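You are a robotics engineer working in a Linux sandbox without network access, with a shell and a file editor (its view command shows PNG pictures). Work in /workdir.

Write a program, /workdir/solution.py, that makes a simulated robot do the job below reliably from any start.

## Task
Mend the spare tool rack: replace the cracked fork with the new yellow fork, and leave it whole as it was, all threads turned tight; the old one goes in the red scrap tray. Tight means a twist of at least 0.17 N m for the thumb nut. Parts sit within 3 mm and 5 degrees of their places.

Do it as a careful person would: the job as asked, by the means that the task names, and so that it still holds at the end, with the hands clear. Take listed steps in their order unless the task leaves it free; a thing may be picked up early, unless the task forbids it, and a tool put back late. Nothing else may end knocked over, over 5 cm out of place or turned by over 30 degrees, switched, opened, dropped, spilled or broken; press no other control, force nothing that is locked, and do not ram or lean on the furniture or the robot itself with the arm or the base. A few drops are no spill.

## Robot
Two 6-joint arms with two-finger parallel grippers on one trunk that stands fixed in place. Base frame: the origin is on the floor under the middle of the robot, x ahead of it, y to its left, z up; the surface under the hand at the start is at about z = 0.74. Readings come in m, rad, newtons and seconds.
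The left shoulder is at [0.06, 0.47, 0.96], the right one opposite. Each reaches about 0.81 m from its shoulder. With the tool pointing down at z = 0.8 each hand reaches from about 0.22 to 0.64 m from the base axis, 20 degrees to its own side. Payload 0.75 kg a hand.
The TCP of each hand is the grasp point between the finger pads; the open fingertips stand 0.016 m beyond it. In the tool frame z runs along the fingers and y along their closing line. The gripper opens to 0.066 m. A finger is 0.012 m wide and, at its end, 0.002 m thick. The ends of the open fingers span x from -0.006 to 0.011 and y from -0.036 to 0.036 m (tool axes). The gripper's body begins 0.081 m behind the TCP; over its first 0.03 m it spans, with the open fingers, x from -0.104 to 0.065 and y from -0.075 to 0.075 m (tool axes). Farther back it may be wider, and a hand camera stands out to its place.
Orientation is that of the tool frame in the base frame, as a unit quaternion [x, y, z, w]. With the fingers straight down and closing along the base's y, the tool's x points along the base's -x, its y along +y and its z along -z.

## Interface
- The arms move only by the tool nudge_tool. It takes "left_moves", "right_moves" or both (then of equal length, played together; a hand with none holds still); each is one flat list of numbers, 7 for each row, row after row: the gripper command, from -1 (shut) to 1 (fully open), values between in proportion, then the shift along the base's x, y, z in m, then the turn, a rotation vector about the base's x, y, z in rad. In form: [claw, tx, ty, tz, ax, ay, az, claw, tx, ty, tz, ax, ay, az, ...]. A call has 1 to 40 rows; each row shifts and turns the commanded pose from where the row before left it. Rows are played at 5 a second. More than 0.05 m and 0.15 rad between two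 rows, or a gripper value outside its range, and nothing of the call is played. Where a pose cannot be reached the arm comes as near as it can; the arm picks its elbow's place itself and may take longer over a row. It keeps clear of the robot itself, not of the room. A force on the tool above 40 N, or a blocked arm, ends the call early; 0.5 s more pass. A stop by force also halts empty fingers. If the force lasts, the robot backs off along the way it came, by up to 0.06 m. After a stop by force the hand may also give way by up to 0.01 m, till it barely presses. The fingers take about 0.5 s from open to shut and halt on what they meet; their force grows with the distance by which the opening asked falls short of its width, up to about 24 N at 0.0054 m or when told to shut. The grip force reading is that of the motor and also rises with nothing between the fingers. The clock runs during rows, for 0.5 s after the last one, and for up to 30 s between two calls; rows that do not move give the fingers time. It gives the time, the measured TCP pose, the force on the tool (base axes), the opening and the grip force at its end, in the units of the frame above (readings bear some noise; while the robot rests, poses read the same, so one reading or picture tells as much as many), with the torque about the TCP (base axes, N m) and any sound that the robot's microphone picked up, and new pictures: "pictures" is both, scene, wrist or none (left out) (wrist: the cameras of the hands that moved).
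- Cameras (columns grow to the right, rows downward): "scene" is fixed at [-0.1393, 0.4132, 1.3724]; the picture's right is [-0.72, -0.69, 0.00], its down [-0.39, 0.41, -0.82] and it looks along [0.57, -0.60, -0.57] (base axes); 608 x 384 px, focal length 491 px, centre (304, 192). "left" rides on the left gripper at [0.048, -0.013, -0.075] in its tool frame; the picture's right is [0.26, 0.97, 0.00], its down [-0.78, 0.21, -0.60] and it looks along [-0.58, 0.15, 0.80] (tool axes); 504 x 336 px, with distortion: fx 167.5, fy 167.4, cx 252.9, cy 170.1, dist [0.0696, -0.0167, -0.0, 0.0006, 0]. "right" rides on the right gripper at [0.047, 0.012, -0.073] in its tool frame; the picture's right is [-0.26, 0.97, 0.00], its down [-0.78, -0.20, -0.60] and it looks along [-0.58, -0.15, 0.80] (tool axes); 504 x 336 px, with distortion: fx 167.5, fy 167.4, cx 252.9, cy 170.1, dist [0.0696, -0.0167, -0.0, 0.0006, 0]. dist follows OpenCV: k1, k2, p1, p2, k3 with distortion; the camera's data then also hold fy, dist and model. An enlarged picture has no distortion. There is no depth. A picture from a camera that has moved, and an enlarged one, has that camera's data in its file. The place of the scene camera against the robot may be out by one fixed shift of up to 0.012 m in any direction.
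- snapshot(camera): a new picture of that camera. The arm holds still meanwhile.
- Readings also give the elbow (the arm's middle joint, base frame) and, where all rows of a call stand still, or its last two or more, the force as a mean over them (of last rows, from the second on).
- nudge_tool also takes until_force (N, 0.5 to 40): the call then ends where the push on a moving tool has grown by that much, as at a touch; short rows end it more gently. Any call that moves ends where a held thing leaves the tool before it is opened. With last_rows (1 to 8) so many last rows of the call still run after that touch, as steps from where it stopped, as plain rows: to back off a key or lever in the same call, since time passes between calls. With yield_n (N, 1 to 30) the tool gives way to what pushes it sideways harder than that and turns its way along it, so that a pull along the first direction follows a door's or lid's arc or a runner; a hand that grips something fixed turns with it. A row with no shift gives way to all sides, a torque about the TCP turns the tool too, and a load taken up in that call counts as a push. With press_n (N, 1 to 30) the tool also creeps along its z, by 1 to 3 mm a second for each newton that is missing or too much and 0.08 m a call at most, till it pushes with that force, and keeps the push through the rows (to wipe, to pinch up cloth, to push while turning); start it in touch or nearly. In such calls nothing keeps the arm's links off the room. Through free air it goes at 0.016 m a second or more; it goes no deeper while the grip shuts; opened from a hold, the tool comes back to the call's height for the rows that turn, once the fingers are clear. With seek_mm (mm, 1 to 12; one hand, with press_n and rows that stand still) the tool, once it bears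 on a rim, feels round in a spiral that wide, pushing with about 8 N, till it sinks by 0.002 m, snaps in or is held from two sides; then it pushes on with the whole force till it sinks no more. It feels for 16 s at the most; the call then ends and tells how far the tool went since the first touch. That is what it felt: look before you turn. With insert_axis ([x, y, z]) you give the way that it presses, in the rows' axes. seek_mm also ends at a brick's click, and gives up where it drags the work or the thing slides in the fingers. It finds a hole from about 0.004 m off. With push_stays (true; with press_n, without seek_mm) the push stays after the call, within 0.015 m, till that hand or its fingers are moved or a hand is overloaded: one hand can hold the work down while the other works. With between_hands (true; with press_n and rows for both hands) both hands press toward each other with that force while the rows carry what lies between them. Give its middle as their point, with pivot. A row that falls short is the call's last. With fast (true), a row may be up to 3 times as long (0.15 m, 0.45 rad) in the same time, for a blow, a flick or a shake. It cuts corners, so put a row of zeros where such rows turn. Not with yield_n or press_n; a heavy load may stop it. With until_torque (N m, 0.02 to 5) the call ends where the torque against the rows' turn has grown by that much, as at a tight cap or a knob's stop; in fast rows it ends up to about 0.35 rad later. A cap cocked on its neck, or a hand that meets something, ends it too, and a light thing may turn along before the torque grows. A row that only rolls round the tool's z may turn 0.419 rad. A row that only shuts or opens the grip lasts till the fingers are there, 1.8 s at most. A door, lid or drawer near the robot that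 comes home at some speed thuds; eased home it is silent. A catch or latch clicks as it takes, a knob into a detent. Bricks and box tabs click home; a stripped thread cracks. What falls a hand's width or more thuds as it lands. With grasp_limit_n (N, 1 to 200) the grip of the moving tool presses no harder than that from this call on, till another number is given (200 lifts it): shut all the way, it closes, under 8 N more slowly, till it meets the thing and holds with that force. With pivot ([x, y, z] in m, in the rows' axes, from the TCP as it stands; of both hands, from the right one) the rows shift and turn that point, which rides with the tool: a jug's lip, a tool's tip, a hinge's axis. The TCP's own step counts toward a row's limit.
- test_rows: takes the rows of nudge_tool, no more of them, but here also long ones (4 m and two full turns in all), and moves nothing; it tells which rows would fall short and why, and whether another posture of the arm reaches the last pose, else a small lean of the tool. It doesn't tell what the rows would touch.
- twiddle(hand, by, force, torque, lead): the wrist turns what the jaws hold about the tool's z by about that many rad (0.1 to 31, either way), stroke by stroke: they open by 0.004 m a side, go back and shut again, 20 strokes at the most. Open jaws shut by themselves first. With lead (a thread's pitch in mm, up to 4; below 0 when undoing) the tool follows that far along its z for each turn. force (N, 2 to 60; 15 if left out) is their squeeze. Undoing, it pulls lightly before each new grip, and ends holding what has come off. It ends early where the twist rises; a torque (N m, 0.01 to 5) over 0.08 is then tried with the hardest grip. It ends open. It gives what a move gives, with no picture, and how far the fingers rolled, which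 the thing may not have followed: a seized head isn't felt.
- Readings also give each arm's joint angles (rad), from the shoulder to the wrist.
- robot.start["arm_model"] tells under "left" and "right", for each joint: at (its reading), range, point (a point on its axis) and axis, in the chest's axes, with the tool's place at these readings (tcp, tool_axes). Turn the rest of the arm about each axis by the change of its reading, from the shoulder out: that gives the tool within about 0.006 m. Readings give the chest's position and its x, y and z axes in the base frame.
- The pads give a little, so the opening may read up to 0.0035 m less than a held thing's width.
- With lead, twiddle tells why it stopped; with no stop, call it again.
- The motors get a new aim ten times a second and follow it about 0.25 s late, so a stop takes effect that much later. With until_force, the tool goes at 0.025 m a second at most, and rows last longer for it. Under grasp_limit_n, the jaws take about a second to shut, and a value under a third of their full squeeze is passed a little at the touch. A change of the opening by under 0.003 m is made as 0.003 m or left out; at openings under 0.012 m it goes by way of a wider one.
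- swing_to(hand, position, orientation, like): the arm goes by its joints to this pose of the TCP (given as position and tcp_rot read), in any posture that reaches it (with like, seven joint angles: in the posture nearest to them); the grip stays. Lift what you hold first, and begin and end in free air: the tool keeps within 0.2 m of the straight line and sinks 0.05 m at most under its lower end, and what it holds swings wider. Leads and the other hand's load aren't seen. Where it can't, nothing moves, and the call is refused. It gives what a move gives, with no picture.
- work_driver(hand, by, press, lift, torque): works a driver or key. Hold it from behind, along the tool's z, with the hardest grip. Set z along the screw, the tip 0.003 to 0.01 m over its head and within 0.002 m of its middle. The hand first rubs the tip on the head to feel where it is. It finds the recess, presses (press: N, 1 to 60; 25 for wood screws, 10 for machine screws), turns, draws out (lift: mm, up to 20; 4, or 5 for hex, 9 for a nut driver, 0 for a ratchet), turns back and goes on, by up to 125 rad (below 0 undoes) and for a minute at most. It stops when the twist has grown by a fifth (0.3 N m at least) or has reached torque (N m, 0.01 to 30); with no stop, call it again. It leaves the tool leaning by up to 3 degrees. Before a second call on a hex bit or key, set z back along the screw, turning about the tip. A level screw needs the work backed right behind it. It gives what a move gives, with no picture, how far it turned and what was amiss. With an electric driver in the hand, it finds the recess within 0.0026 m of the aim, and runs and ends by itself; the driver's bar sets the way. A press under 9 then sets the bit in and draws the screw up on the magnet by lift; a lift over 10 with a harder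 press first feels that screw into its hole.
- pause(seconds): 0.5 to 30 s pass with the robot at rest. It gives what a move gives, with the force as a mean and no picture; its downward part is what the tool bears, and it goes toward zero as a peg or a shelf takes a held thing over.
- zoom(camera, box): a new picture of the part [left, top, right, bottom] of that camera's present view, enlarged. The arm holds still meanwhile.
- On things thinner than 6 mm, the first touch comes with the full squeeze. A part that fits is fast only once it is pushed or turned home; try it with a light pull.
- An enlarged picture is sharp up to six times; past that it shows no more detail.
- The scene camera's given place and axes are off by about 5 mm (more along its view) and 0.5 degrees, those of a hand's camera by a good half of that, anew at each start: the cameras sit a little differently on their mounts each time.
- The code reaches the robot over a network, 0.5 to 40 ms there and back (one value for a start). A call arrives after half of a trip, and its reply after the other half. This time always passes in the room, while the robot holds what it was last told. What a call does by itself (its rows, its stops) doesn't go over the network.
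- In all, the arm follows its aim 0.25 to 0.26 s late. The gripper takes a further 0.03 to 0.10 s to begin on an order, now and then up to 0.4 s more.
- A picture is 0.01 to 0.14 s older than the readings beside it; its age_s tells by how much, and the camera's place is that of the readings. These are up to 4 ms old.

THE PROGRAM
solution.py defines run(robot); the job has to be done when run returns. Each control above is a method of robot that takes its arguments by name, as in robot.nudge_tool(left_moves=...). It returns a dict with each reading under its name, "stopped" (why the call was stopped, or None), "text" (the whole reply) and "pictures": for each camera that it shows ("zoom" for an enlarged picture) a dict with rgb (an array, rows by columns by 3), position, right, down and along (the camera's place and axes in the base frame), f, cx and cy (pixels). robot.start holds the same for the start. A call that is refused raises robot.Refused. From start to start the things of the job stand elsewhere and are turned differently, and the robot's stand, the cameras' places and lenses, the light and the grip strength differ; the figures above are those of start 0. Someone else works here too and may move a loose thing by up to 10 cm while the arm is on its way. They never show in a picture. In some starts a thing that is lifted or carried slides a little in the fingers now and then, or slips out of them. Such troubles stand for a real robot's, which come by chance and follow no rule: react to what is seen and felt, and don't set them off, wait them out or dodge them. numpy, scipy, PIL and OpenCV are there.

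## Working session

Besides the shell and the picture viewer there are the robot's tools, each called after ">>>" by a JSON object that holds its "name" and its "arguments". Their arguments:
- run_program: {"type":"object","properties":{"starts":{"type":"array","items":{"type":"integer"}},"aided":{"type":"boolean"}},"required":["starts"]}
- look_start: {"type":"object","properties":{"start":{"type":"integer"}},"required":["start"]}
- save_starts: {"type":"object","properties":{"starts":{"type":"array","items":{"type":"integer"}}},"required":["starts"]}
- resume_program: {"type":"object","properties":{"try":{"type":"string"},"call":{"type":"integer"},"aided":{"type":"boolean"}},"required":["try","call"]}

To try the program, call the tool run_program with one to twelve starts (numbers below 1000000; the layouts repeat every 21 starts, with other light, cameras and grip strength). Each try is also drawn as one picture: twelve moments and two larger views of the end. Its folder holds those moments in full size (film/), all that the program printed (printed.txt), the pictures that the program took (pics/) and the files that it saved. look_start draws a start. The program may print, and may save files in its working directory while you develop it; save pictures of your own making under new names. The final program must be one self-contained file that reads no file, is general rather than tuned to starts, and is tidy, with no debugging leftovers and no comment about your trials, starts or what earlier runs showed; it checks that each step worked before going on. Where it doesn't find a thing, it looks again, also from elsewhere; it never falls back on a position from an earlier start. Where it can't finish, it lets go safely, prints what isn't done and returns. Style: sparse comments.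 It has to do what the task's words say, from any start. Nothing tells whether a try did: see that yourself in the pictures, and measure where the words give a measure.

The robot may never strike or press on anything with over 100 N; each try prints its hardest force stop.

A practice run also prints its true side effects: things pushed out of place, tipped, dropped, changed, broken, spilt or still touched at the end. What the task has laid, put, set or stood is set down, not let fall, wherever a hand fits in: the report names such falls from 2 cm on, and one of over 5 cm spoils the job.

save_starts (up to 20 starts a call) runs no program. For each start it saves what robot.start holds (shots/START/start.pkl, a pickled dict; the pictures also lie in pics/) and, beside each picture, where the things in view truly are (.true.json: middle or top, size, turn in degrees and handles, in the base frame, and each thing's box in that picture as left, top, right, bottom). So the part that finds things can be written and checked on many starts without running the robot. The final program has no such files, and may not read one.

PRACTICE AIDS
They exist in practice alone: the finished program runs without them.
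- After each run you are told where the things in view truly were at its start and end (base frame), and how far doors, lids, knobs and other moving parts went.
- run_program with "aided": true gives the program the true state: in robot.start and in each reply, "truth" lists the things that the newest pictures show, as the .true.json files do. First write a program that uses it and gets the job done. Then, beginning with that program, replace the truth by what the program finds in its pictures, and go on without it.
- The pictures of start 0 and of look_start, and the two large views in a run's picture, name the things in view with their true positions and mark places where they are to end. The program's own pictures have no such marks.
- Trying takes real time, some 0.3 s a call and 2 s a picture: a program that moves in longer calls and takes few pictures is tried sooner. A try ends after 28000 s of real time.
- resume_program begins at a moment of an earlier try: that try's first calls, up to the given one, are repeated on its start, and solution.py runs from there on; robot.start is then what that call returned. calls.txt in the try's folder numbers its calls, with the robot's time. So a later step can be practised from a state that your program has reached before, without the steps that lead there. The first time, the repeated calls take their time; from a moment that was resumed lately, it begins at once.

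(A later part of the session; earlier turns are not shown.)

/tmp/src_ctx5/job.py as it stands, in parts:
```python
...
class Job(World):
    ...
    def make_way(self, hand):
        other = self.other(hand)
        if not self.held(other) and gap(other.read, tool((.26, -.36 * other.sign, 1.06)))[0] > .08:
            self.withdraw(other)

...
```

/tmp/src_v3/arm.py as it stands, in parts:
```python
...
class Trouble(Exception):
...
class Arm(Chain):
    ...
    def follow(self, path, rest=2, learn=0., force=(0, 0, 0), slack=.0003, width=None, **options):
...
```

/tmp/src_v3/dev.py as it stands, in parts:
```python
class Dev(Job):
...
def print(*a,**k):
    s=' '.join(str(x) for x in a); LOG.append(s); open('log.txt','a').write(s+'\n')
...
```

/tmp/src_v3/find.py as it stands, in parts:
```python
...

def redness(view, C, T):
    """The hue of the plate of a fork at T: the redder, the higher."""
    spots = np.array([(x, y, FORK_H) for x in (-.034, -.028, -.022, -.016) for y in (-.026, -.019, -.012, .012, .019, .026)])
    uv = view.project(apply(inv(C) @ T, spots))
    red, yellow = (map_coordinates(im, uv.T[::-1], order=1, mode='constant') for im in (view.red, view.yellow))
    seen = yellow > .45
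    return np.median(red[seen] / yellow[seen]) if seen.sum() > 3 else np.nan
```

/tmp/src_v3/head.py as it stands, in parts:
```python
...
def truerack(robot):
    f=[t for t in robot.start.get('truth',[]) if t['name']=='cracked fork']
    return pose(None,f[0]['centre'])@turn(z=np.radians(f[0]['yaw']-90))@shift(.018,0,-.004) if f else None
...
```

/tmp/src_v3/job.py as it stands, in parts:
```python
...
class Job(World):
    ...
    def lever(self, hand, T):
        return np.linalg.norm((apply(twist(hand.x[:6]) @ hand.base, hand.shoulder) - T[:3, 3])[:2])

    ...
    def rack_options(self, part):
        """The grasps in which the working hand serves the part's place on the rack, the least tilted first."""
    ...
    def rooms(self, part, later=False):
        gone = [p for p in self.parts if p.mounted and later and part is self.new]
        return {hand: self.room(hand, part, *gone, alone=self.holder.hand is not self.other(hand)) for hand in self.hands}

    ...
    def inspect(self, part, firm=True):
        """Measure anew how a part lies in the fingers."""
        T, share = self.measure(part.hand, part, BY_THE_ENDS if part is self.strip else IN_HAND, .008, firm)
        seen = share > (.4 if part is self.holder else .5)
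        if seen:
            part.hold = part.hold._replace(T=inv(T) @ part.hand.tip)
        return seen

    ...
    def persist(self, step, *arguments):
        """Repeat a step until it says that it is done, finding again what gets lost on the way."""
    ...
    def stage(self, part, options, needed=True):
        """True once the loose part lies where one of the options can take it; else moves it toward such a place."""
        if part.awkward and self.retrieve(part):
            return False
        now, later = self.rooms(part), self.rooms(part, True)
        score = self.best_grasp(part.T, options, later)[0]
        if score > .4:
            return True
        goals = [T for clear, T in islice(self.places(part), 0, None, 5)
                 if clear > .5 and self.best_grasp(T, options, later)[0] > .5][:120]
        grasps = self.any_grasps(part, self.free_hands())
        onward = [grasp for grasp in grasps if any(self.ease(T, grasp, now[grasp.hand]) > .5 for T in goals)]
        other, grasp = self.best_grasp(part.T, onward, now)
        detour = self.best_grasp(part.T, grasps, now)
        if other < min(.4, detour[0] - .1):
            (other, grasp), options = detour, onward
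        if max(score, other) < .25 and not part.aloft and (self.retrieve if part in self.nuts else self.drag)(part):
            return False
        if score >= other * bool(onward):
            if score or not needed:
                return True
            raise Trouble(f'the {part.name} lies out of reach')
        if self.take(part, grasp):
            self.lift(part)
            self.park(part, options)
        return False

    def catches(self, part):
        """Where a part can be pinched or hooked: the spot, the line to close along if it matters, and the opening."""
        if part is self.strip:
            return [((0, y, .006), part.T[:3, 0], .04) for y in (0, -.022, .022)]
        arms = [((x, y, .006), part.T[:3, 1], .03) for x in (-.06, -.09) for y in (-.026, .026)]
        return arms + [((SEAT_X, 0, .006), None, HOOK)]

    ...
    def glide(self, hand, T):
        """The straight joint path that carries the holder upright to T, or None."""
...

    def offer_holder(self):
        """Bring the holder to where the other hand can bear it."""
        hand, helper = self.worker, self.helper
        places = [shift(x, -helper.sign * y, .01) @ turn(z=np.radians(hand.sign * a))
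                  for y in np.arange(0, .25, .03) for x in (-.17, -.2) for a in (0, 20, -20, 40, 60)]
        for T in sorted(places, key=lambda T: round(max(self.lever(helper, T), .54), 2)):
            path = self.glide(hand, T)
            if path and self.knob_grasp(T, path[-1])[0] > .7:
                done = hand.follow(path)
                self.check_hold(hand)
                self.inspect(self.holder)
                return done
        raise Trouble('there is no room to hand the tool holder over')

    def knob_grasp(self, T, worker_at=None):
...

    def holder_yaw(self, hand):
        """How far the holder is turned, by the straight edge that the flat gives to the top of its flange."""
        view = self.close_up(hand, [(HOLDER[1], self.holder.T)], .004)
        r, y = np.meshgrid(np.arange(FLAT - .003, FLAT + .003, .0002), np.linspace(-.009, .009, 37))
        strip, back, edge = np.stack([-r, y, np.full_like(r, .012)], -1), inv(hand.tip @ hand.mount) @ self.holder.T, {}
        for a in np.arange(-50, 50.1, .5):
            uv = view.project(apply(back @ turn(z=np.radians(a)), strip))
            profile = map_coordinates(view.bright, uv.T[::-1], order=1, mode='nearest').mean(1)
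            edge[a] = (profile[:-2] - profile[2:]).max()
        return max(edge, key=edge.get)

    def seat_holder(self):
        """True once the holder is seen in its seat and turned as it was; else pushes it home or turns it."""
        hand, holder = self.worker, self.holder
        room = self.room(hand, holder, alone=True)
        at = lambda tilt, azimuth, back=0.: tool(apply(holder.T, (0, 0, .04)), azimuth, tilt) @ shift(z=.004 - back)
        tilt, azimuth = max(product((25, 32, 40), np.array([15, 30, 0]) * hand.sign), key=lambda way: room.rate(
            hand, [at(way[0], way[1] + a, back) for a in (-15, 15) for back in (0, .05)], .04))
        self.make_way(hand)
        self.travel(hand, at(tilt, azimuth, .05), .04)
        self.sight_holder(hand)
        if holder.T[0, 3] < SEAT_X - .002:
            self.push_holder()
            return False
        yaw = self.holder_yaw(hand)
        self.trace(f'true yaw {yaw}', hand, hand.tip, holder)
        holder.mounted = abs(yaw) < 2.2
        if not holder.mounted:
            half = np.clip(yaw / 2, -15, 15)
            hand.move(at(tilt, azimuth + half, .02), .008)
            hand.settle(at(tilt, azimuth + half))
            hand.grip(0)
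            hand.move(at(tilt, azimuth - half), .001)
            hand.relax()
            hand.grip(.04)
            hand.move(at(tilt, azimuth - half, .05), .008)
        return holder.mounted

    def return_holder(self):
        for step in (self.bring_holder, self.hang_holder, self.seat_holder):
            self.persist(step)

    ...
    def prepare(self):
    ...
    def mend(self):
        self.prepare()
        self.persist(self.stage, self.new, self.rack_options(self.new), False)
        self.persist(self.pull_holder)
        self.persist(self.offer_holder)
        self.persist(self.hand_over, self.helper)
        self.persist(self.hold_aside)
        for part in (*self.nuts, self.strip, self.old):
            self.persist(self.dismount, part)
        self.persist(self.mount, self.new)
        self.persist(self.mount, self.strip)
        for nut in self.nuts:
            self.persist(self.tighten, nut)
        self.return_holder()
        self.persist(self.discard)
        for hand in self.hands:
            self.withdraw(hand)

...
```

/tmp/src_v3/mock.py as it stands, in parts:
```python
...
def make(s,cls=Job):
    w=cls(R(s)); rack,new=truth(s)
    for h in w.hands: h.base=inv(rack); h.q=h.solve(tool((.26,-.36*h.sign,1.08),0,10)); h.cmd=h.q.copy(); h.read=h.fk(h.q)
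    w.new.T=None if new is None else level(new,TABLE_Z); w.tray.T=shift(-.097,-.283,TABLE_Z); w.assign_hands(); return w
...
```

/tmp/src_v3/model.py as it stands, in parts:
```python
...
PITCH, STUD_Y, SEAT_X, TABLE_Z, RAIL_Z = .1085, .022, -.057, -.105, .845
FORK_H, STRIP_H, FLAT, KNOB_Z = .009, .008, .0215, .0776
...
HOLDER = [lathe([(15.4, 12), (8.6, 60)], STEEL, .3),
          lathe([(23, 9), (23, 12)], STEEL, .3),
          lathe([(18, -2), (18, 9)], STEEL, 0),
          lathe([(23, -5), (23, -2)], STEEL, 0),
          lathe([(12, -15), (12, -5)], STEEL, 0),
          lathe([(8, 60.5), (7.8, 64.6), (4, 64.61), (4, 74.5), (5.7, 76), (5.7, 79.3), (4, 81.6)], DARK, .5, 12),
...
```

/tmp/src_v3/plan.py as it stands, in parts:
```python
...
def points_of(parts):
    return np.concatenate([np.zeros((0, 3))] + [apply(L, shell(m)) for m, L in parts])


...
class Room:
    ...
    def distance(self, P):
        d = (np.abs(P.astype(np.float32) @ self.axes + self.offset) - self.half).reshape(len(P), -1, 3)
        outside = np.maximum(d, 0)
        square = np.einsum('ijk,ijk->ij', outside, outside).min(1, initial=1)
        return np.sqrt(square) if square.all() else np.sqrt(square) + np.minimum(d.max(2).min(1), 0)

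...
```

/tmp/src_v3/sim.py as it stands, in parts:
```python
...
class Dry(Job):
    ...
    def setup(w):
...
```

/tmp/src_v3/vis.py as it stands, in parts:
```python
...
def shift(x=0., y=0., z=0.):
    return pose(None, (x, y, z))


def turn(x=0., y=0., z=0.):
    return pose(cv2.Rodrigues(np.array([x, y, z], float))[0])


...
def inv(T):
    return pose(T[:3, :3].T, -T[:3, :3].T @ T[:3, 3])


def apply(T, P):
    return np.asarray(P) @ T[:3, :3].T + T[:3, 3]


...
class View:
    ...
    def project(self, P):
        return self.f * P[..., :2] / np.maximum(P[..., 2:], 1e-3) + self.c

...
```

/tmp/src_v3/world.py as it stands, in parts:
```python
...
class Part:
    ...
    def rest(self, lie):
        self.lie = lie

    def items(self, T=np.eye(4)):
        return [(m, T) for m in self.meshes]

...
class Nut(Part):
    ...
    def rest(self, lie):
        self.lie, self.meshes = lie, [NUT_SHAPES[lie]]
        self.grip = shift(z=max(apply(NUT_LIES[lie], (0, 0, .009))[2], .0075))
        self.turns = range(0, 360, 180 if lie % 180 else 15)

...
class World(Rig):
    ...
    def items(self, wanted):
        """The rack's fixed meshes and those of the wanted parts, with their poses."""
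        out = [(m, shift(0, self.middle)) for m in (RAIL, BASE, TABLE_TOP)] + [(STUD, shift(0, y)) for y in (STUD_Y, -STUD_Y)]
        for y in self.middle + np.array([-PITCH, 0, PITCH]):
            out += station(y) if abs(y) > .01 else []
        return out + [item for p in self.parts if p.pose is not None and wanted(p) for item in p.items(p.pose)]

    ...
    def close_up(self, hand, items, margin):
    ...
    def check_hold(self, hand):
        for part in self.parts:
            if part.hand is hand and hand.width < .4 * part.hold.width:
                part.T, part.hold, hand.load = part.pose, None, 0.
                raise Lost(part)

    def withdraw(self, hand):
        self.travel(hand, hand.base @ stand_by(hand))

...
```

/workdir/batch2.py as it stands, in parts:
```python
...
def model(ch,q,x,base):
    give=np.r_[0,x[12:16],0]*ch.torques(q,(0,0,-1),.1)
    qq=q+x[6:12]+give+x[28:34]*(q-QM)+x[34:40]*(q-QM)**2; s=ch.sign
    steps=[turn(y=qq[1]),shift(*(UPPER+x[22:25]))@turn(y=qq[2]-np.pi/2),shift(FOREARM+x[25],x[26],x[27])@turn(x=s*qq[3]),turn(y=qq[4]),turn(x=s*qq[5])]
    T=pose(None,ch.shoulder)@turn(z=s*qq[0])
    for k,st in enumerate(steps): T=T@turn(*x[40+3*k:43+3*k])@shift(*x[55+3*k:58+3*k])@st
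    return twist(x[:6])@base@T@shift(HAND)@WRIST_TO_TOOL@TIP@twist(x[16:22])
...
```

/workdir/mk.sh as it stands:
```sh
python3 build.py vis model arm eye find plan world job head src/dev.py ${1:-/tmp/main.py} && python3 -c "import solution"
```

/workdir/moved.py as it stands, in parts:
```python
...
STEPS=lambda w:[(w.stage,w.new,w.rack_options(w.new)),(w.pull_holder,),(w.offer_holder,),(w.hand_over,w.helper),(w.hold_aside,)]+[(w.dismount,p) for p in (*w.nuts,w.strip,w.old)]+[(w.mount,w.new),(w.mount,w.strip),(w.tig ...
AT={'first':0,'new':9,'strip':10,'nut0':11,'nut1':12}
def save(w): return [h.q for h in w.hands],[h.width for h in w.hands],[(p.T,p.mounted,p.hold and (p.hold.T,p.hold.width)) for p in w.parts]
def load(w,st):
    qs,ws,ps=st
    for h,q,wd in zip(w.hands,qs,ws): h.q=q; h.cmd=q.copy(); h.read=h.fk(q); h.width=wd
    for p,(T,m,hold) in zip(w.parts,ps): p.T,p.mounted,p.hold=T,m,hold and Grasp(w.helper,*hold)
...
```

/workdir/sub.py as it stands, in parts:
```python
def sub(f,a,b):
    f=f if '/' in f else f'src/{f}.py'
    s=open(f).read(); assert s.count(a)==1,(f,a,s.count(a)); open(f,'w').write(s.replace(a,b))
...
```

```bash
cd /workdir && export OMP_NUM_THREADS=1; python3 /tmp/yawtune.py "[(.0207,.023,.3,.0003,0),(.0207,.023,.2,.0003,0),(.0205,.023,.25,.0003,0),(.0208,.0232,.2,.0003,0)]" > /tmp/t0.txt & python3 /tmp/yawtune.py "[(.0208,.0232,.3,.0003,0),(.0206,.0232,.25,.0003,0),(.0208,.0231,.15,.00025,0),(.021,.0234,.25,.0003,0)]" > /tmp/t1.txt; wait; cat /tmp/t0.txt /tmp/t1.txt; grep -n "FLAT" src/*.py | cut -c1-150
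```

```text
0.0207 0.023 0.3 0.0003 0 false zero max 0.88 mean 0.75 err mean 0.6 max 2
0.0207 0.023 0.2 0.0003 0 false zero max 0.91 mean 0.78 err mean 0.7 max 2
0.0205 0.023 0.25 0.0003 0 false zero max 0.90 mean 0.76 err mean 0.6 max 2
0.0208 0.0232 0.2 0.0003 0 false zero max 0.91 mean 0.78 err mean 0.7 max 2
0.0208 0.0232 0.3 0.0003 0 false zero max 0.89 mean 0.75 err mean 0.7 max 2
0.0206 0.0232 0.25 0.0003 0 false zero max 0.89 mean 0.76 err mean 0.7 max 2
0.0208 0.0231 0.15 0.00025 0 false zero max 0.91 mean 0.79 err mean 0.9 max 4
0.021 0.0234 0.25 0.0003 0 false zero max 0.90 mean 0.76 err mean 0.7 max 2
src/job.py:827:        back, end = (.02, -.07) if side else (FLAT, SEAT_X + .002)
src/job.py:844:        r, y = np.meshgrid(np.arange(FLAT - .003, FLAT + .003, .0002), np.linspace(-.009, .009, 37))
src/model.py:5:FORK_H, STRIP_H, FLAT, KNOB_Z = .009, .008, .0215, .0776
```

```bash
cd /workdir && cat > /tmp/e.py <<'EOF'
import sys; sys.path.insert(0,'.')
from sub import *
J='src/job.py'
s=open(J).read()
a=s.index("    def holder_yaw(self, hand):"); b=s.index("    def seat_holder(self):")
s=s[:a]+'''    def holder_yaw(self, hand):
        """How far the holder is turned, by the outline of its flange, which is round but for two flats."""
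        view = self.close_up(hand, [(HOLDER[1], self.holder.T)], .004)
        return match_flange(view, inv(hand.tip @ hand.mount) @ self.holder.T)

'''+s[b:]
open(J,'w').write(s)
sub(J,"back, end = (.02, -.07) if side else (FLAT, SEAT_X + .002)","back, end = (.02, -.07) if side else (.0215, SEAT_X + .002)")
sub('src/model.py',"FORK_H, STRIP_H, FLAT, KNOB_Z = .009, .008, .0215, .0776","FORK_H, STRIP_H, FLANGE, FLAT, KNOB_Z = .009, .008, .023, .0207, .0776")
sub('src/find.py',"def redness(view, C, T):",'''def match_flange(view, T):
    """The turn in degrees at which the flange of a holder near T, in the camera's frame, fits a close picture best."""
    a = np.radians(np.arange(60, 301, 2))
    rays = np.c_[np.cos(a), np.sin(a), np.zeros(len(a))]
    centres = np.array([[(x, y, .012)] for x in np.linspace(-.003, .003, 31) for y in np.linspace(-.001, .001, 11)])

    def contrast(yaw):
        r = np.minimum(FLANGE, FLAT / abs(np.cos(a - np.radians(yaw))))[:, None]
        inner, outer = (view.project(apply(T, centres + (r + d) * rays)).T[::-1] for d in (-.0003, .0003))
        lighter, yellower = (map_coordinates(image, outer, order=1) - map_coordinates(image, inner, order=1)
                             for image in (view.bright, view.yellow))
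        return np.clip(np.maximum(-lighter, yellower), 0, .3).mean(0).max()

    return max(range(-90, 90), key=contrast)


def redness(view, C, T):''')
sub(J,'''            if score or not needed:
                return True
            raise Trouble(f'the {part.name} lies out of reach')
''','''            if score or not needed:
                return True
            if self.holder.hand is not self.helper:
                raise Trouble(f'the {part.name} lies out of reach')
            return self.lend_helper(part, wanted)
''')
sub(J,'''        now, later = self.rooms(part), self.rooms(part, True)
''','''        now, later, wanted = self.rooms(part), self.rooms(part, True), options
''')
sub(J,'''    def catches(self, part):''','''    def lend_helper(self, part, options):
        """Let the working hand bear the holder while the other one brings a part within its reach."""
        self.persist(self.bring_holder)
        self.persist(self.carry_aside)
        try:
            self.persist(self.stage, part, options)
        finally:
            self.pass_holder()

    def catches(self, part):''')
sub(J,'''    def offer_holder(self):
        """Bring the holder to where the other hand can bear it."""
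        hand, helper = self.worker, self.helper
        places = [shift(x, -helper.sign * y, .01) @ turn(z=np.radians(hand.sign * a))
                  for y in np.arange(0, .25, .03) for x in (-.17, -.2) for a in (0, 20, -20, 40, 60)]
        for T in sorted(places, key=lambda T: round(max(self.lever(helper, T), .54), 2)):
            path = self.glide(hand, T)
            if path and self.knob_grasp(T, path[-1])[0] > .7:
                done = hand.follow(path)
                self.check_hold(hand)
                self.inspect(self.holder)
                return done
        raise Trouble('there is no room to hand the tool holder over')
''','''    def carry_holder(self, places, suits):
        """Take the holder, in the working hand, to the first of these places that suits."""
        hand = self.worker
        self.make_way(hand)
        for T in places:
            path = self.glide(hand, T)
            if path and suits(T, path[-1]):
                done = hand.follow(path)
                self.check_hold(hand)
                self.inspect(self.holder)
                return done
        raise Trouble('there is no room to carry the tool holder')

    def offer_holder(self):
        """Bring the holder to where the other hand can bear it."""
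        places = [shift(x, self.worker.sign * y, .01) @ turn(z=np.radians(self.worker.sign * a))
                  for y in np.arange(0, .25, .03) for x in (-.17, -.2) for a in (0, 20, -20, 40, 60)]
        places.sort(key=lambda T: round(max(self.lever(self.helper, T), .54), 2))
        return self.carry_holder(places, lambda T, q: self.knob_grasp(T, q)[0] > .7)

    def carry_aside(self):
        side = self.worker.sign
        places = [shift(x, self.middle - side * y, .01) @ turn(z=np.radians(side * a))
                  for y in np.arange(.26, 0, -.04) for x in (-.17, -.2) for a in (0, -20, -40, -60, 20)]
        return self.carry_holder(places, lambda T, q: self.lever(self.worker, T) < .55)

    def pass_holder(self):
        self.persist(self.offer_holder)
        self.persist(self.hand_over, self.helper)
        self.persist(self.hold_aside)
''')
sub(J,'''        self.persist(self.offer_holder)
        self.persist(self.hand_over, self.helper)
        self.persist(self.hold_aside)
        for part in (*self.nuts''','''        self.pass_holder()
        for part in (*self.nuts''')
EOF
python3 /tmp/e.py && grep -n "pass_holder\|lend_helper" src/job.py
cat > far.py <<'EOF'
"""Dry runs with a loose part anywhere on the table when it is fetched."""
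from moved import *
what,n=sys.argv[1],int(sys.argv[2])
for s in map(int,sys.argv[3:]):
    w=make(s,Dry); w.setup()
    if w.new.T is None: w.new.T=shift(-.15,.2,TABLE_Z)
    k=AT[what]
    for st in STEPS(w)[:k]: w.persist(*st)
    st0=save(w); meeting=w.meeting; step=STEPS(w)[k]; part=step[1]; rng=np.random.default_rng(s); t=time.process_time()
    for _ in range(n):
        load(w,st0); w.meeting=meeting; part.rest(int(rng.choice([0,47,180])) if part in w.nuts else 0); lie=part.lie
        things=w.things(part)
        while True:
            T=shift(rng.uniform(-.24,0),w.worker.sign*rng.uniform(.12,.38),TABLE_Z)@turn(z=rng.uniform(0,6.3)*(part not in w.nuts or lie==47)); P=points_of(part.items(T))
            if things.distance(P).min()>.002 and P[:,0].min()>-.25 and P[:,1].max()<.35: break
        part.T=T; w.log=[]
        try: w.persist(*step); r='ok '
        except Trouble as e: r='BAD %s'%e
        print(s,w.worker.name,what,r,'(%d,%d) lie %d'%(*T[:2,3]*1000,lie),' '.join(w.log),flush=True)
EOF
export OMP_NUM_THREADS=1; timeout 500 python3 far.py nut1 4 1 16 > /tmp/f1.txt 2>&1 & timeout 500 python3 far.py nut1 4 0 13 > /tmp/f2.txt 2>&1; wait; cut -c1-330 /tmp/f1.txt /tmp/f2.txt
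```

```text
336:            return self.lend_helper(part, wanted)
342:    def lend_helper(self, part, options):
349:            self.pass_holder()
746:    def pass_holder(self):
987:        self.pass_holder()
1 left nut1 ok  (-50,-198) lie 47 (-185,119) retrieve True l:thumb
1 left nut1 ok  (-207,-224) lie 47 l:thumb (-165,159) l:thumb
1 left nut1 ok  (-59,-192) lie 47 (-185,139) retrieve True l:thumb
1 left nut1 ok  (-4,-370) lie 0 retrieve False meet(-170,-90) L0.51 q4 0.8 r:thumb (-185,0) meet(-170,-89) L0.54 q4 0.9 aside(-170,-399) L0.29 l:thumb
16 left nut1 ok  (-136,-144) lie 47 l:thumb (-185,-20) l:thumb
16 left nut1 ok  (-90,-125) lie 47 l:thumb (-144,-19) l:thumb (-184,-140) l:thumb (-205,-40) l:thumb
16 left nut1 ok  (-229,-328) lie 0 (-185,-60) retrieve True l:thumb
16 left nut1 ok  (-73,-160) lie 180 l:thumb (-206,-158) l:thumb (-185,-40) l:thumb
0 right nut1 ok  (-175,130) lie 180 r:thumb (-185,-120) r:thumb (-146,-158) r:thumb (-165,-160) r:thumb
0 right nut1 ok  (-64,261) lie 47 retrieve False meet(-170,0) L0.53 q4 0.8 l:thumb (-184,-40) meet(-170,0) L0.52 q4 0.9 aside(-169,279) L0.30 r:thumb (-125,-60) r:thumb
0 right nut1 ok  (-64,165) lie 0 retrieve False meet(-170,0) L0.53 q4 0.8 l:thumb (-185,-40) meet(-170,0) L0.52 q4 0.9 aside(-169,279) L0.30 r:thumb
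0 right nut1 ok  (-110,197) lie 180 retrieve False meet(-170,0) L0.53 q4 0.8 l:thumb (-205,-80) meet(-170,0) L0.52 q4 0.9 aside(-169,279) L0.30 r:thumb (-184,-101) r:thumb (-184,-141) r:thumb (-125,-60) r:thumb
13 right nut1 ok  (-34,330) lie 180 retrieve False meet(-199,0) L0.54 q4 0.7 l:thumb (-165,-40) meet(-199,0) L0.53 q4 0.9 aside(-170,279) L0.34 r:thumb (-184,-141) r:thumb (-165,-80) r:thumb
13 right nut1 ok  (-171,331) lie 180 retrieve False meet(-199,0) L0.54 q4 0.7 l:thumb (-165,-40) meet(-199,0) L0.53 q4 0.9 aside(-170,279) L0.34 r:thumb (-184,-141) r:thumb (-165,-80) r:thumb
13 right nut1 ok  (-43,226) lie 47 retrieve False meet(-199,0) L0.54 q4 0.7 l:thumb (-165,-79) meet(-199,0) L0.53 q4 0.9 aside(-170,279) L0.34 r:thumb (-185,-80) r:thumb
13 right nut1 ok  (-211,331) lie 47 retrieve False meet(-199,0) L0.54 q4 0.7 l:thumb (-185,-60) meet(-199,0) L0.53 q4 0.9 aside(-170,279) L0.34 r:thumb (-185,-80) r:thumb
```

```bash
cd /workdir && cat src/main_dev.py; cat > /tmp/main.py <<'EOF'
def main(robot):
    spy=Spy(robot); w=Dev(spy); w.rack=truerack(robot)
    w.prepare(); w.persist(w.pull_holder); w.pass_holder()
    options=w.rack_options(w.new); n=spy.n
    if w.worker.name=='right': w.persist(w.stage,w.new,options)
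    if spy.n-n<100: print('FORCED'); w.lend_helper(w.new,options)
    w.return_holder()
    for h in w.hands: w.withdraw(h)
    print('DONE',w.worker.name,w.robot.n,w.robot.t)
EOF
sh mk.sh
```

```text
def main(robot):
    w=Dev(Spy(robot)); w.rack=truerack(robot)
    try: w.mend()
    except Exception as e:
        print(traceback.format_exc()); why=repr(e); w.give_up(); print('FAILED',why,w.undone(),w.robot.n,w.robot.t)
    else: print('DONE',w.undone(),w.robot.n,w.robot.t)
```

>>> {"name": "run_program", "arguments": {"starts": [12,13,1,16,7,20], "aided": true}}

```text
start 12: the program ran to its end; ended at 804 s after 424 calls; force stops 0; side effects: none; picture: runs/064_start12/film.png
truly, at the start (base frame, m): yellow fork middle [0.447, 0.111, 0.849], turned 90.0 degrees; clamp strip middle [0.465, 0.111, 0.858], turned -90.0 degrees; spare tool holder middle [0.408, 0.111, 0.849], turned -90.0 degrees; yellow fork middle [0.398, 0.273, 0.744], turned 126.0 degrees; clamp strip middle [0.465, 0.003, 0.858], turned -90.0 degrees; spare tool holder middle [0.408, 0.003, 0.849], turned -90.0 degrees; yellow fork middle [0.447, -0.106, 0.849], turned 90.0 degrees; clamp strip middle [0.465, -0.106, 0.858], turned -90.0 degrees; spare tool holder middle [0.408, -0.106, 0.849], turned -90.0 degrees; thumb nut middle [0.465, 0.134, 0.869], turned -90.0 degrees; thumb nut middle [0.465, 0.09, 0.869], turned -90.0 degrees; thumb nut middle [0.465, 0.025, 0.869], turned -90.0 degrees; thumb nut middle [0.465, -0.019, 0.869], turned -90.0 degrees; thumb nut middle [0.465, -0.083, 0.869], turned -90.0 degrees; thumb nut middle [0.465, -0.127, 0.869], turned -90.0 degrees; cracked fork middle [0.447, 0.003, 0.849], turned 90.0 degrees
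truly, at the end (base frame, m): yellow fork middle [0.447, 0.111, 0.849], turned 90.0 degrees; clamp strip middle [0.465, 0.111, 0.858], turned -90.0 degrees; spare tool holder middle [0.408, 0.111, 0.849], turned -90.0 degrees; yellow fork middle [0.32, -0.084, 0.744], turned 70.0 degrees; clamp strip middle [0.465, 0.003, 0.858], turned -90.0 degrees; spare tool holder middle [0.407, 0.004, 0.849], turned -90.0 degrees; yellow fork middle [0.447, -0.106, 0.849], turned 90.0 degrees; clamp strip middle [0.465, -0.106, 0.858], turned -90.0 degrees; spare tool holder middle [0.408, -0.106, 0.849], turned -90.0 degrees; thumb nut middle [0.465, 0.134, 0.869], turned -90.0 degrees; thumb nut middle [0.465, 0.09, 0.869], turned -90.0 degrees; thumb nut middle [0.465, 0.025, 0.869], turned -90.0 degrees; thumb nut middle [0.465, -0.019, 0.869], turned -90.0 degrees; thumb nut middle [0.465, -0.083, 0.869], turned -90.0 degrees; thumb nut middle [0.465, -0.127, 0.869], turned -90.0 degrees; cracked fork middle [0.447, 0.003, 0.849], turned 90.0 degrees
DONE right 424 803.6 | cpu 149

start 13: the program ran to its end; ended at 1762 s after 931 calls; force stops 0; side effects: spare holder is still touched; picture: runs/064_start13/film.png
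truly, at the start (base frame, m): yellow fork middle [0.497, 0.112, 0.849], turned 90.0 degrees; clamp strip middle [0.515, 0.112, 0.858], turned -90.0 degrees; spare tool holder middle [0.458, 0.112, 0.849], turned -90.0 degrees; yellow fork middle [0.504, 0.28, 0.744], turned 132.0 degrees; clamp strip middle [0.515, 0.003, 0.858], turned -90.0 degrees; spare tool holder middle [0.458, 0.003, 0.849], turned -90.0 degrees; yellow fork middle [0.497, -0.105, 0.849], turned 90.0 degrees; clamp strip middle [0.515, -0.105, 0.858], turned -90.0 degrees; spare tool holder middle [0.458, -0.105, 0.849], turned -90.0 degrees; thumb nut middle [0.515, 0.134, 0.869], turned -90.0 degrees; thumb nut middle [0.515, 0.09, 0.869], turned -90.0 degrees; thumb nut middle [0.515, 0.025, 0.869], turned -90.0 degrees; thumb nut middle [0.515, -0.019, 0.869], turned -90.0 degrees; thumb nut middle [0.515, -0.083, 0.869], turned -90.0 degrees; thumb nut middle [0.515, -0.127, 0.869], turned -90.0 degrees; cracked fork middle [0.497, 0.003, 0.849], turned 90.0 degrees
truly, at the end (base frame, m): yellow fork middle [0.497, 0.112, 0.849], turned 90.0 degrees; clamp strip middle [0.515, 0.112, 0.858], turned -90.0 degrees; spare tool holder middle [0.458, 0.112, 0.849], turned -90.0 degrees; yellow fork middle [0.369, -0.084, 0.744], turned 70.0 degrees; spare tool holder middle [0.39, 0.009, 0.842], turned -97.0 degrees; yellow fork middle [0.497, -0.105, 0.849], turned 90.0 degrees; clamp strip middle [0.515, -0.105, 0.858], turned -90.0 degrees; spare tool holder middle [0.458, -0.105, 0.849], turned -90.0 degrees; thumb nut middle [0.515, 0.134, 0.869], turned -90.0 degrees; thumb nut middle [0.515, 0.09, 0.869], turned -90.0 degrees; thumb nut middle [0.515, -0.083, 0.869], turned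 -90.0 degrees; thumb nut middle [0.515, -0.127, 0.869], turned -90.0 degrees; cracked fork middle [0.497, 0.003, 0.849], turned 90.0 degrees; red scrap tray top [0.418, -0.277, 0.744], turned -90.0 degrees; left sprung finger middle [0.437, -0.021, 0.849], turned to -0.0 degrees (shut 0.0, open 16.0); left sprung finger middle [0.437, 0.087, 0.849], turned to -0.0 degrees (shut 0.0, open 16.0)
truly, parts that move: left sprung finger turns from 0 (shut) to 16 (open) degrees: -0 at the start, -0 to -0 on the way, -0 at the end; left sprung finger turns from 0 (shut) to 16 (open) degrees: -0 at the start, -0 to -0 on the way, -0 at the end
Trouble('the tool holder does not go between the prongs') | cpu 676

start 1: the program ran to its end; ended at 642 s after 332 calls; force stops 0; side effects: none; picture: runs/064_start1/film.png
truly, at the start (base frame, m): yellow fork middle [0.447, 0.211, 0.849], turned 90.0 degrees; clamp strip middle [0.465, 0.211, 0.858], turned -90.0 degrees; spare tool holder middle [0.408, 0.211, 0.849], turned -90.0 degrees; yellow fork middle [0.368, 0.323, 0.744], turned -36.0 degrees; clamp strip middle [0.465, 0.103, 0.858], turned -90.0 degrees; spare tool holder middle [0.408, 0.103, 0.849], turned -90.0 degrees; yellow fork middle [0.447, -0.006, 0.849], turned 90.0 degrees; clamp strip middle [0.465, -0.006, 0.858], turned -90.0 degrees; spare tool holder middle [0.408, -0.006, 0.849], turned -90.0 degrees; thumb nut middle [0.465, 0.234, 0.869], turned -90.0 degrees; thumb nut middle [0.465, 0.19, 0.869], turned -90.0 degrees; thumb nut middle [0.465, 0.125, 0.869], turned -90.0 degrees; thumb nut middle [0.465, 0.081, 0.869], turned -90.0 degrees; thumb nut middle [0.465, 0.017, 0.869], turned -90.0 degrees; thumb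 nut middle [0.465, -0.027, 0.869], turned -90.0 degrees; cracked fork middle [0.447, 0.103, 0.849], turned 90.0 degrees
truly, at the end (base frame, m): yellow fork middle [0.447, 0.211, 0.849], turned 90.0 degrees; clamp strip middle [0.465, 0.211, 0.858], turned -90.0 degrees; spare tool holder middle [0.408, 0.211, 0.849], turned -90.0 degrees; yellow fork middle [0.368, 0.323, 0.744], turned -36.0 degrees; clamp strip middle [0.465, 0.103, 0.858], turned -90.0 degrees; spare tool holder middle [0.408, 0.103, 0.849], turned -89.0 degrees; yellow fork middle [0.447, -0.006, 0.849], turned 90.0 degrees; clamp strip middle [0.465, -0.006, 0.858], turned -90.0 degrees; spare tool holder middle [0.408, -0.006, 0.849], turned -90.0 degrees; thumb nut middle [0.465, 0.234, 0.869], turned -90.0 degrees; thumb nut middle [0.465, 0.19, 0.869], turned -90.0 degrees; thumb nut middle [0.465, 0.125, 0.869], turned -90.0 degrees; thumb nut middle [0.465, 0.081, 0.869], turned -90.0 degrees; thumb nut middle [0.465, 0.017, 0.869], turned -90.0 degrees; thumb nut middle [0.465, -0.027, 0.869], turned -90.0 degrees; cracked fork middle [0.447, 0.103, 0.849], turned 90.0 degrees
DONE left 332 642.0 | cpu 122

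start 16: the program ran to its end; ended at 466 s after 221 calls; force stops 0; side effects: spare holder is still touched; picture: runs/064_start16/film.png
truly, at the start (base frame, m): yellow fork middle [0.273, 0.36, 0.849], turned 135.0 degrees; clamp strip middle [0.285, 0.372, 0.858], turned -45.0 degrees; spare tool holder middle [0.245, 0.332, 0.849], turned -45.0 degrees; yellow fork middle [0.288, 0.145, 0.744], turned 35.0 degrees; clamp strip middle [0.362, 0.296, 0.858], turned -45.0 degrees; spare tool holder middle [0.322, 0.255, 0.849], turned -45.0 degrees; yellow fork middle [0.426, 0.206, 0.849], turned 135.0 degrees; clamp strip middle [0.439, 0.219, 0.858], turned -45.0 degrees; spare tool holder middle [0.398, 0.179, 0.849], turned -45.0 degrees; thumb nut middle [0.27, 0.388, 0.869], turned -45.0 degrees; thumb nut middle [0.301, 0.357, 0.869], turned -45.0 degrees; thumb nut middle [0.346, 0.311, 0.869], turned -45.0 degrees; thumb nut middle [0.378, 0.28, 0.869], turned -45.0 degrees; thumb nut middle [0.423, 0.234, 0.869], turned -45.0 degrees; thumb nut middle [0.454, 0.203, 0.869], turned -45.0 degrees; cracked fork middle [0.349, 0.283, 0.849], turned 135.0 degrees
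truly, at the end (base frame, m): yellow fork middle [0.273, 0.36, 0.849], turned 135.0 degrees; clamp strip middle [0.285, 0.372, 0.858], turned -45.0 degrees; spare tool holder middle [0.245, 0.332, 0.849], turned -45.0 degrees; yellow fork middle [0.288, 0.145, 0.744], turned 35.0 degrees; clamp strip middle [0.362, 0.296, 0.858], turned -45.0 degrees; spare tool holder middle [0.476, -0.101, 0.865], turned -86.0 degrees; yellow fork middle [0.426, 0.206, 0.849], turned 135.0 degrees; clamp strip middle [0.439, 0.219, 0.858], turned -45.0 degrees; spare tool holder middle [0.398, 0.179, 0.849], turned -45.0 degrees; thumb nut middle [0.27, 0.388, 0.869], turned -45.0 degrees; thumb nut middle [0.346, 0.311, 0.869], turned -45.0 degrees; thumb nut middle [0.378, 0.28, 0.869], turned -45.0 degrees; thumb nut middle [0.423, 0.234, 0.869], turned -45.0 degrees; thumb nut middle [0.454, 0.203, 0.869], turned -45.0 degrees; cracked fork middle [0.349, 0.283, 0.849], turned 135.0 degrees; red scrap tray top [0.491, 0.029, 0.744], turned -45.0 degrees
Trouble('the new fork lies out of reach') | cpu 109

start 7: the program ran to its end; ended at 857 s after 460 calls; force stops 0; side effects: none; picture: runs/064_start7/film.png
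truly, at the start (base frame, m): yellow fork middle [0.497, 0.111, 0.849], turned 90.0 degrees; clamp strip middle [0.515, 0.111, 0.858], turned -90.0 degrees; spare tool holder middle [0.458, 0.111, 0.849], turned -90.0 degrees; yellow fork middle [0.374, 0.176, 0.744], turned -152.0 degrees; clamp strip middle [0.515, 0.003, 0.858], turned -90.0 degrees; spare tool holder middle [0.458, 0.003, 0.849], turned -90.0 degrees; yellow fork middle [0.497, -0.106, 0.849], turned 90.0 degrees; clamp strip middle [0.515, -0.106, 0.858], turned -90.0 degrees; spare tool holder middle [0.458, -0.106, 0.849], turned -90.0 degrees; thumb nut middle [0.515, 0.134, 0.869], turned -90.0 degrees; thumb nut middle [0.515, 0.09, 0.869], turned -90.0 degrees; thumb nut middle [0.515, 0.025, 0.869], turned -90.0 degrees; thumb nut middle [0.515, -0.019, 0.869], turned -90.0 degrees; thumb nut middle [0.515, -0.083, 0.869], turned -90.0 degrees; thumb nut middle [0.515, -0.127, 0.869], turned -90.0 degrees; cracked fork middle [0.497, 0.003, 0.849], turned 90.0 degrees
truly, at the end (base frame, m): yellow fork middle [0.497, 0.111, 0.849], turned 90.0 degrees; clamp strip middle [0.515, 0.111, 0.858], turned -90.0 degrees; spare tool holder middle [0.458, 0.111, 0.849], turned -90.0 degrees; yellow fork middle [0.368, -0.123, 0.744], turned 52.0 degrees; clamp strip middle [0.515, 0.003, 0.858], turned -90.0 degrees; spare tool holder middle [0.457, 0.003, 0.849], turned -90.0 degrees; yellow fork middle [0.497, -0.106, 0.849], turned 90.0 degrees; clamp strip middle [0.515, -0.106, 0.858], turned -90.0 degrees; spare tool holder middle [0.458, -0.106, 0.849], turned -90.0 degrees; thumb nut middle [0.515, 0.134, 0.869], turned -90.0 degrees; thumb nut middle [0.515, 0.09, 0.869],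 turned -90.0 degrees; thumb nut middle [0.515, 0.025, 0.869], turned -90.0 degrees; thumb nut middle [0.515, -0.019, 0.869], turned -90.0 degrees; thumb nut middle [0.515, -0.083, 0.869], turned -90.0 degrees; thumb nut middle [0.515, -0.127, 0.869], turned -90.0 degrees; cracked fork middle [0.497, 0.003, 0.849], turned 90.0 degrees
DONE right 460 857.4 | cpu 156

start 20: the program ran to its end; ended at 504 s after 216 calls; force stops 0; side effects: spare holder is still touched; picture: runs/064_start20/film.png
truly, at the start (base frame, m): yellow fork middle [0.447, 0.161, 0.849], turned 90.0 degrees; clamp strip middle [0.465, 0.161, 0.858], turned -90.0 degrees; spare tool holder middle [0.408, 0.161, 0.849], turned -90.0 degrees; yellow fork middle [0.342, 0.194, 0.744], turned 94.0 degrees; clamp strip middle [0.465, 0.053, 0.858], turned -90.0 degrees; spare tool holder middle [0.408, 0.053, 0.849], turned -90.0 degrees; yellow fork middle [0.447, -0.056, 0.849], turned 90.0 degrees; clamp strip middle [0.465, -0.056, 0.858], turned -90.0 degrees; spare tool holder middle [0.408, -0.056, 0.849], turned -90.0 degrees; thumb nut middle [0.465, 0.184, 0.869], turned -90.0 degrees; thumb nut middle [0.465, 0.14, 0.869], turned -90.0 degrees; thumb nut middle [0.465, 0.075, 0.869], turned -90.0 degrees; thumb nut middle [0.465, 0.031, 0.869], turned -90.0 degrees; thumb nut middle [0.465, -0.033, 0.869], turned -90.0 degrees; thumb nut middle [0.465, -0.077, 0.869], turned -90.0 degrees; cracked fork middle [0.447, 0.053, 0.849], turned 90.0 degrees
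truly, at the end (base frame, m): yellow fork middle [0.447, 0.161, 0.849], turned 90.0 degrees; clamp strip middle [0.465, 0.161, 0.858], turned -90.0 degrees; spare tool holder middle [0.408, 0.161, 0.849], turned -90.0 degrees; yellow fork middle [0.338, 0.177, 0.744], turned 107.0 degrees; clamp strip middle [0.465, 0.053, 0.858], turned -90.0 degrees; spare tool holder middle [0.288, -0.349, 0.866], turned -104.0 degrees; yellow fork middle [0.447, -0.056, 0.849], turned 90.0 degrees; clamp strip middle [0.465, -0.056, 0.858], turned -90.0 degrees; spare tool holder middle [0.408, -0.056, 0.849], turned -90.0 degrees; thumb nut middle [0.465, 0.184, 0.869], turned -90.0 degrees; thumb nut middle [0.465, 0.14, 0.869], turned -90.0 degrees; thumb nut middle [0.465, 0.075, 0.869], turned -90.0 degrees; thumb nut middle [0.465, 0.031, 0.869], turned -90.0 degrees; thumb nut middle [0.465, -0.033, 0.869], turned -90.0 degrees; thumb nut middle [0.465, -0.077, 0.869], turned -90.0 degrees; cracked fork middle [0.447, 0.053, 0.849], turned 90.0 degrees
Trouble('the new fork lies out of reach') | cpu 127
```

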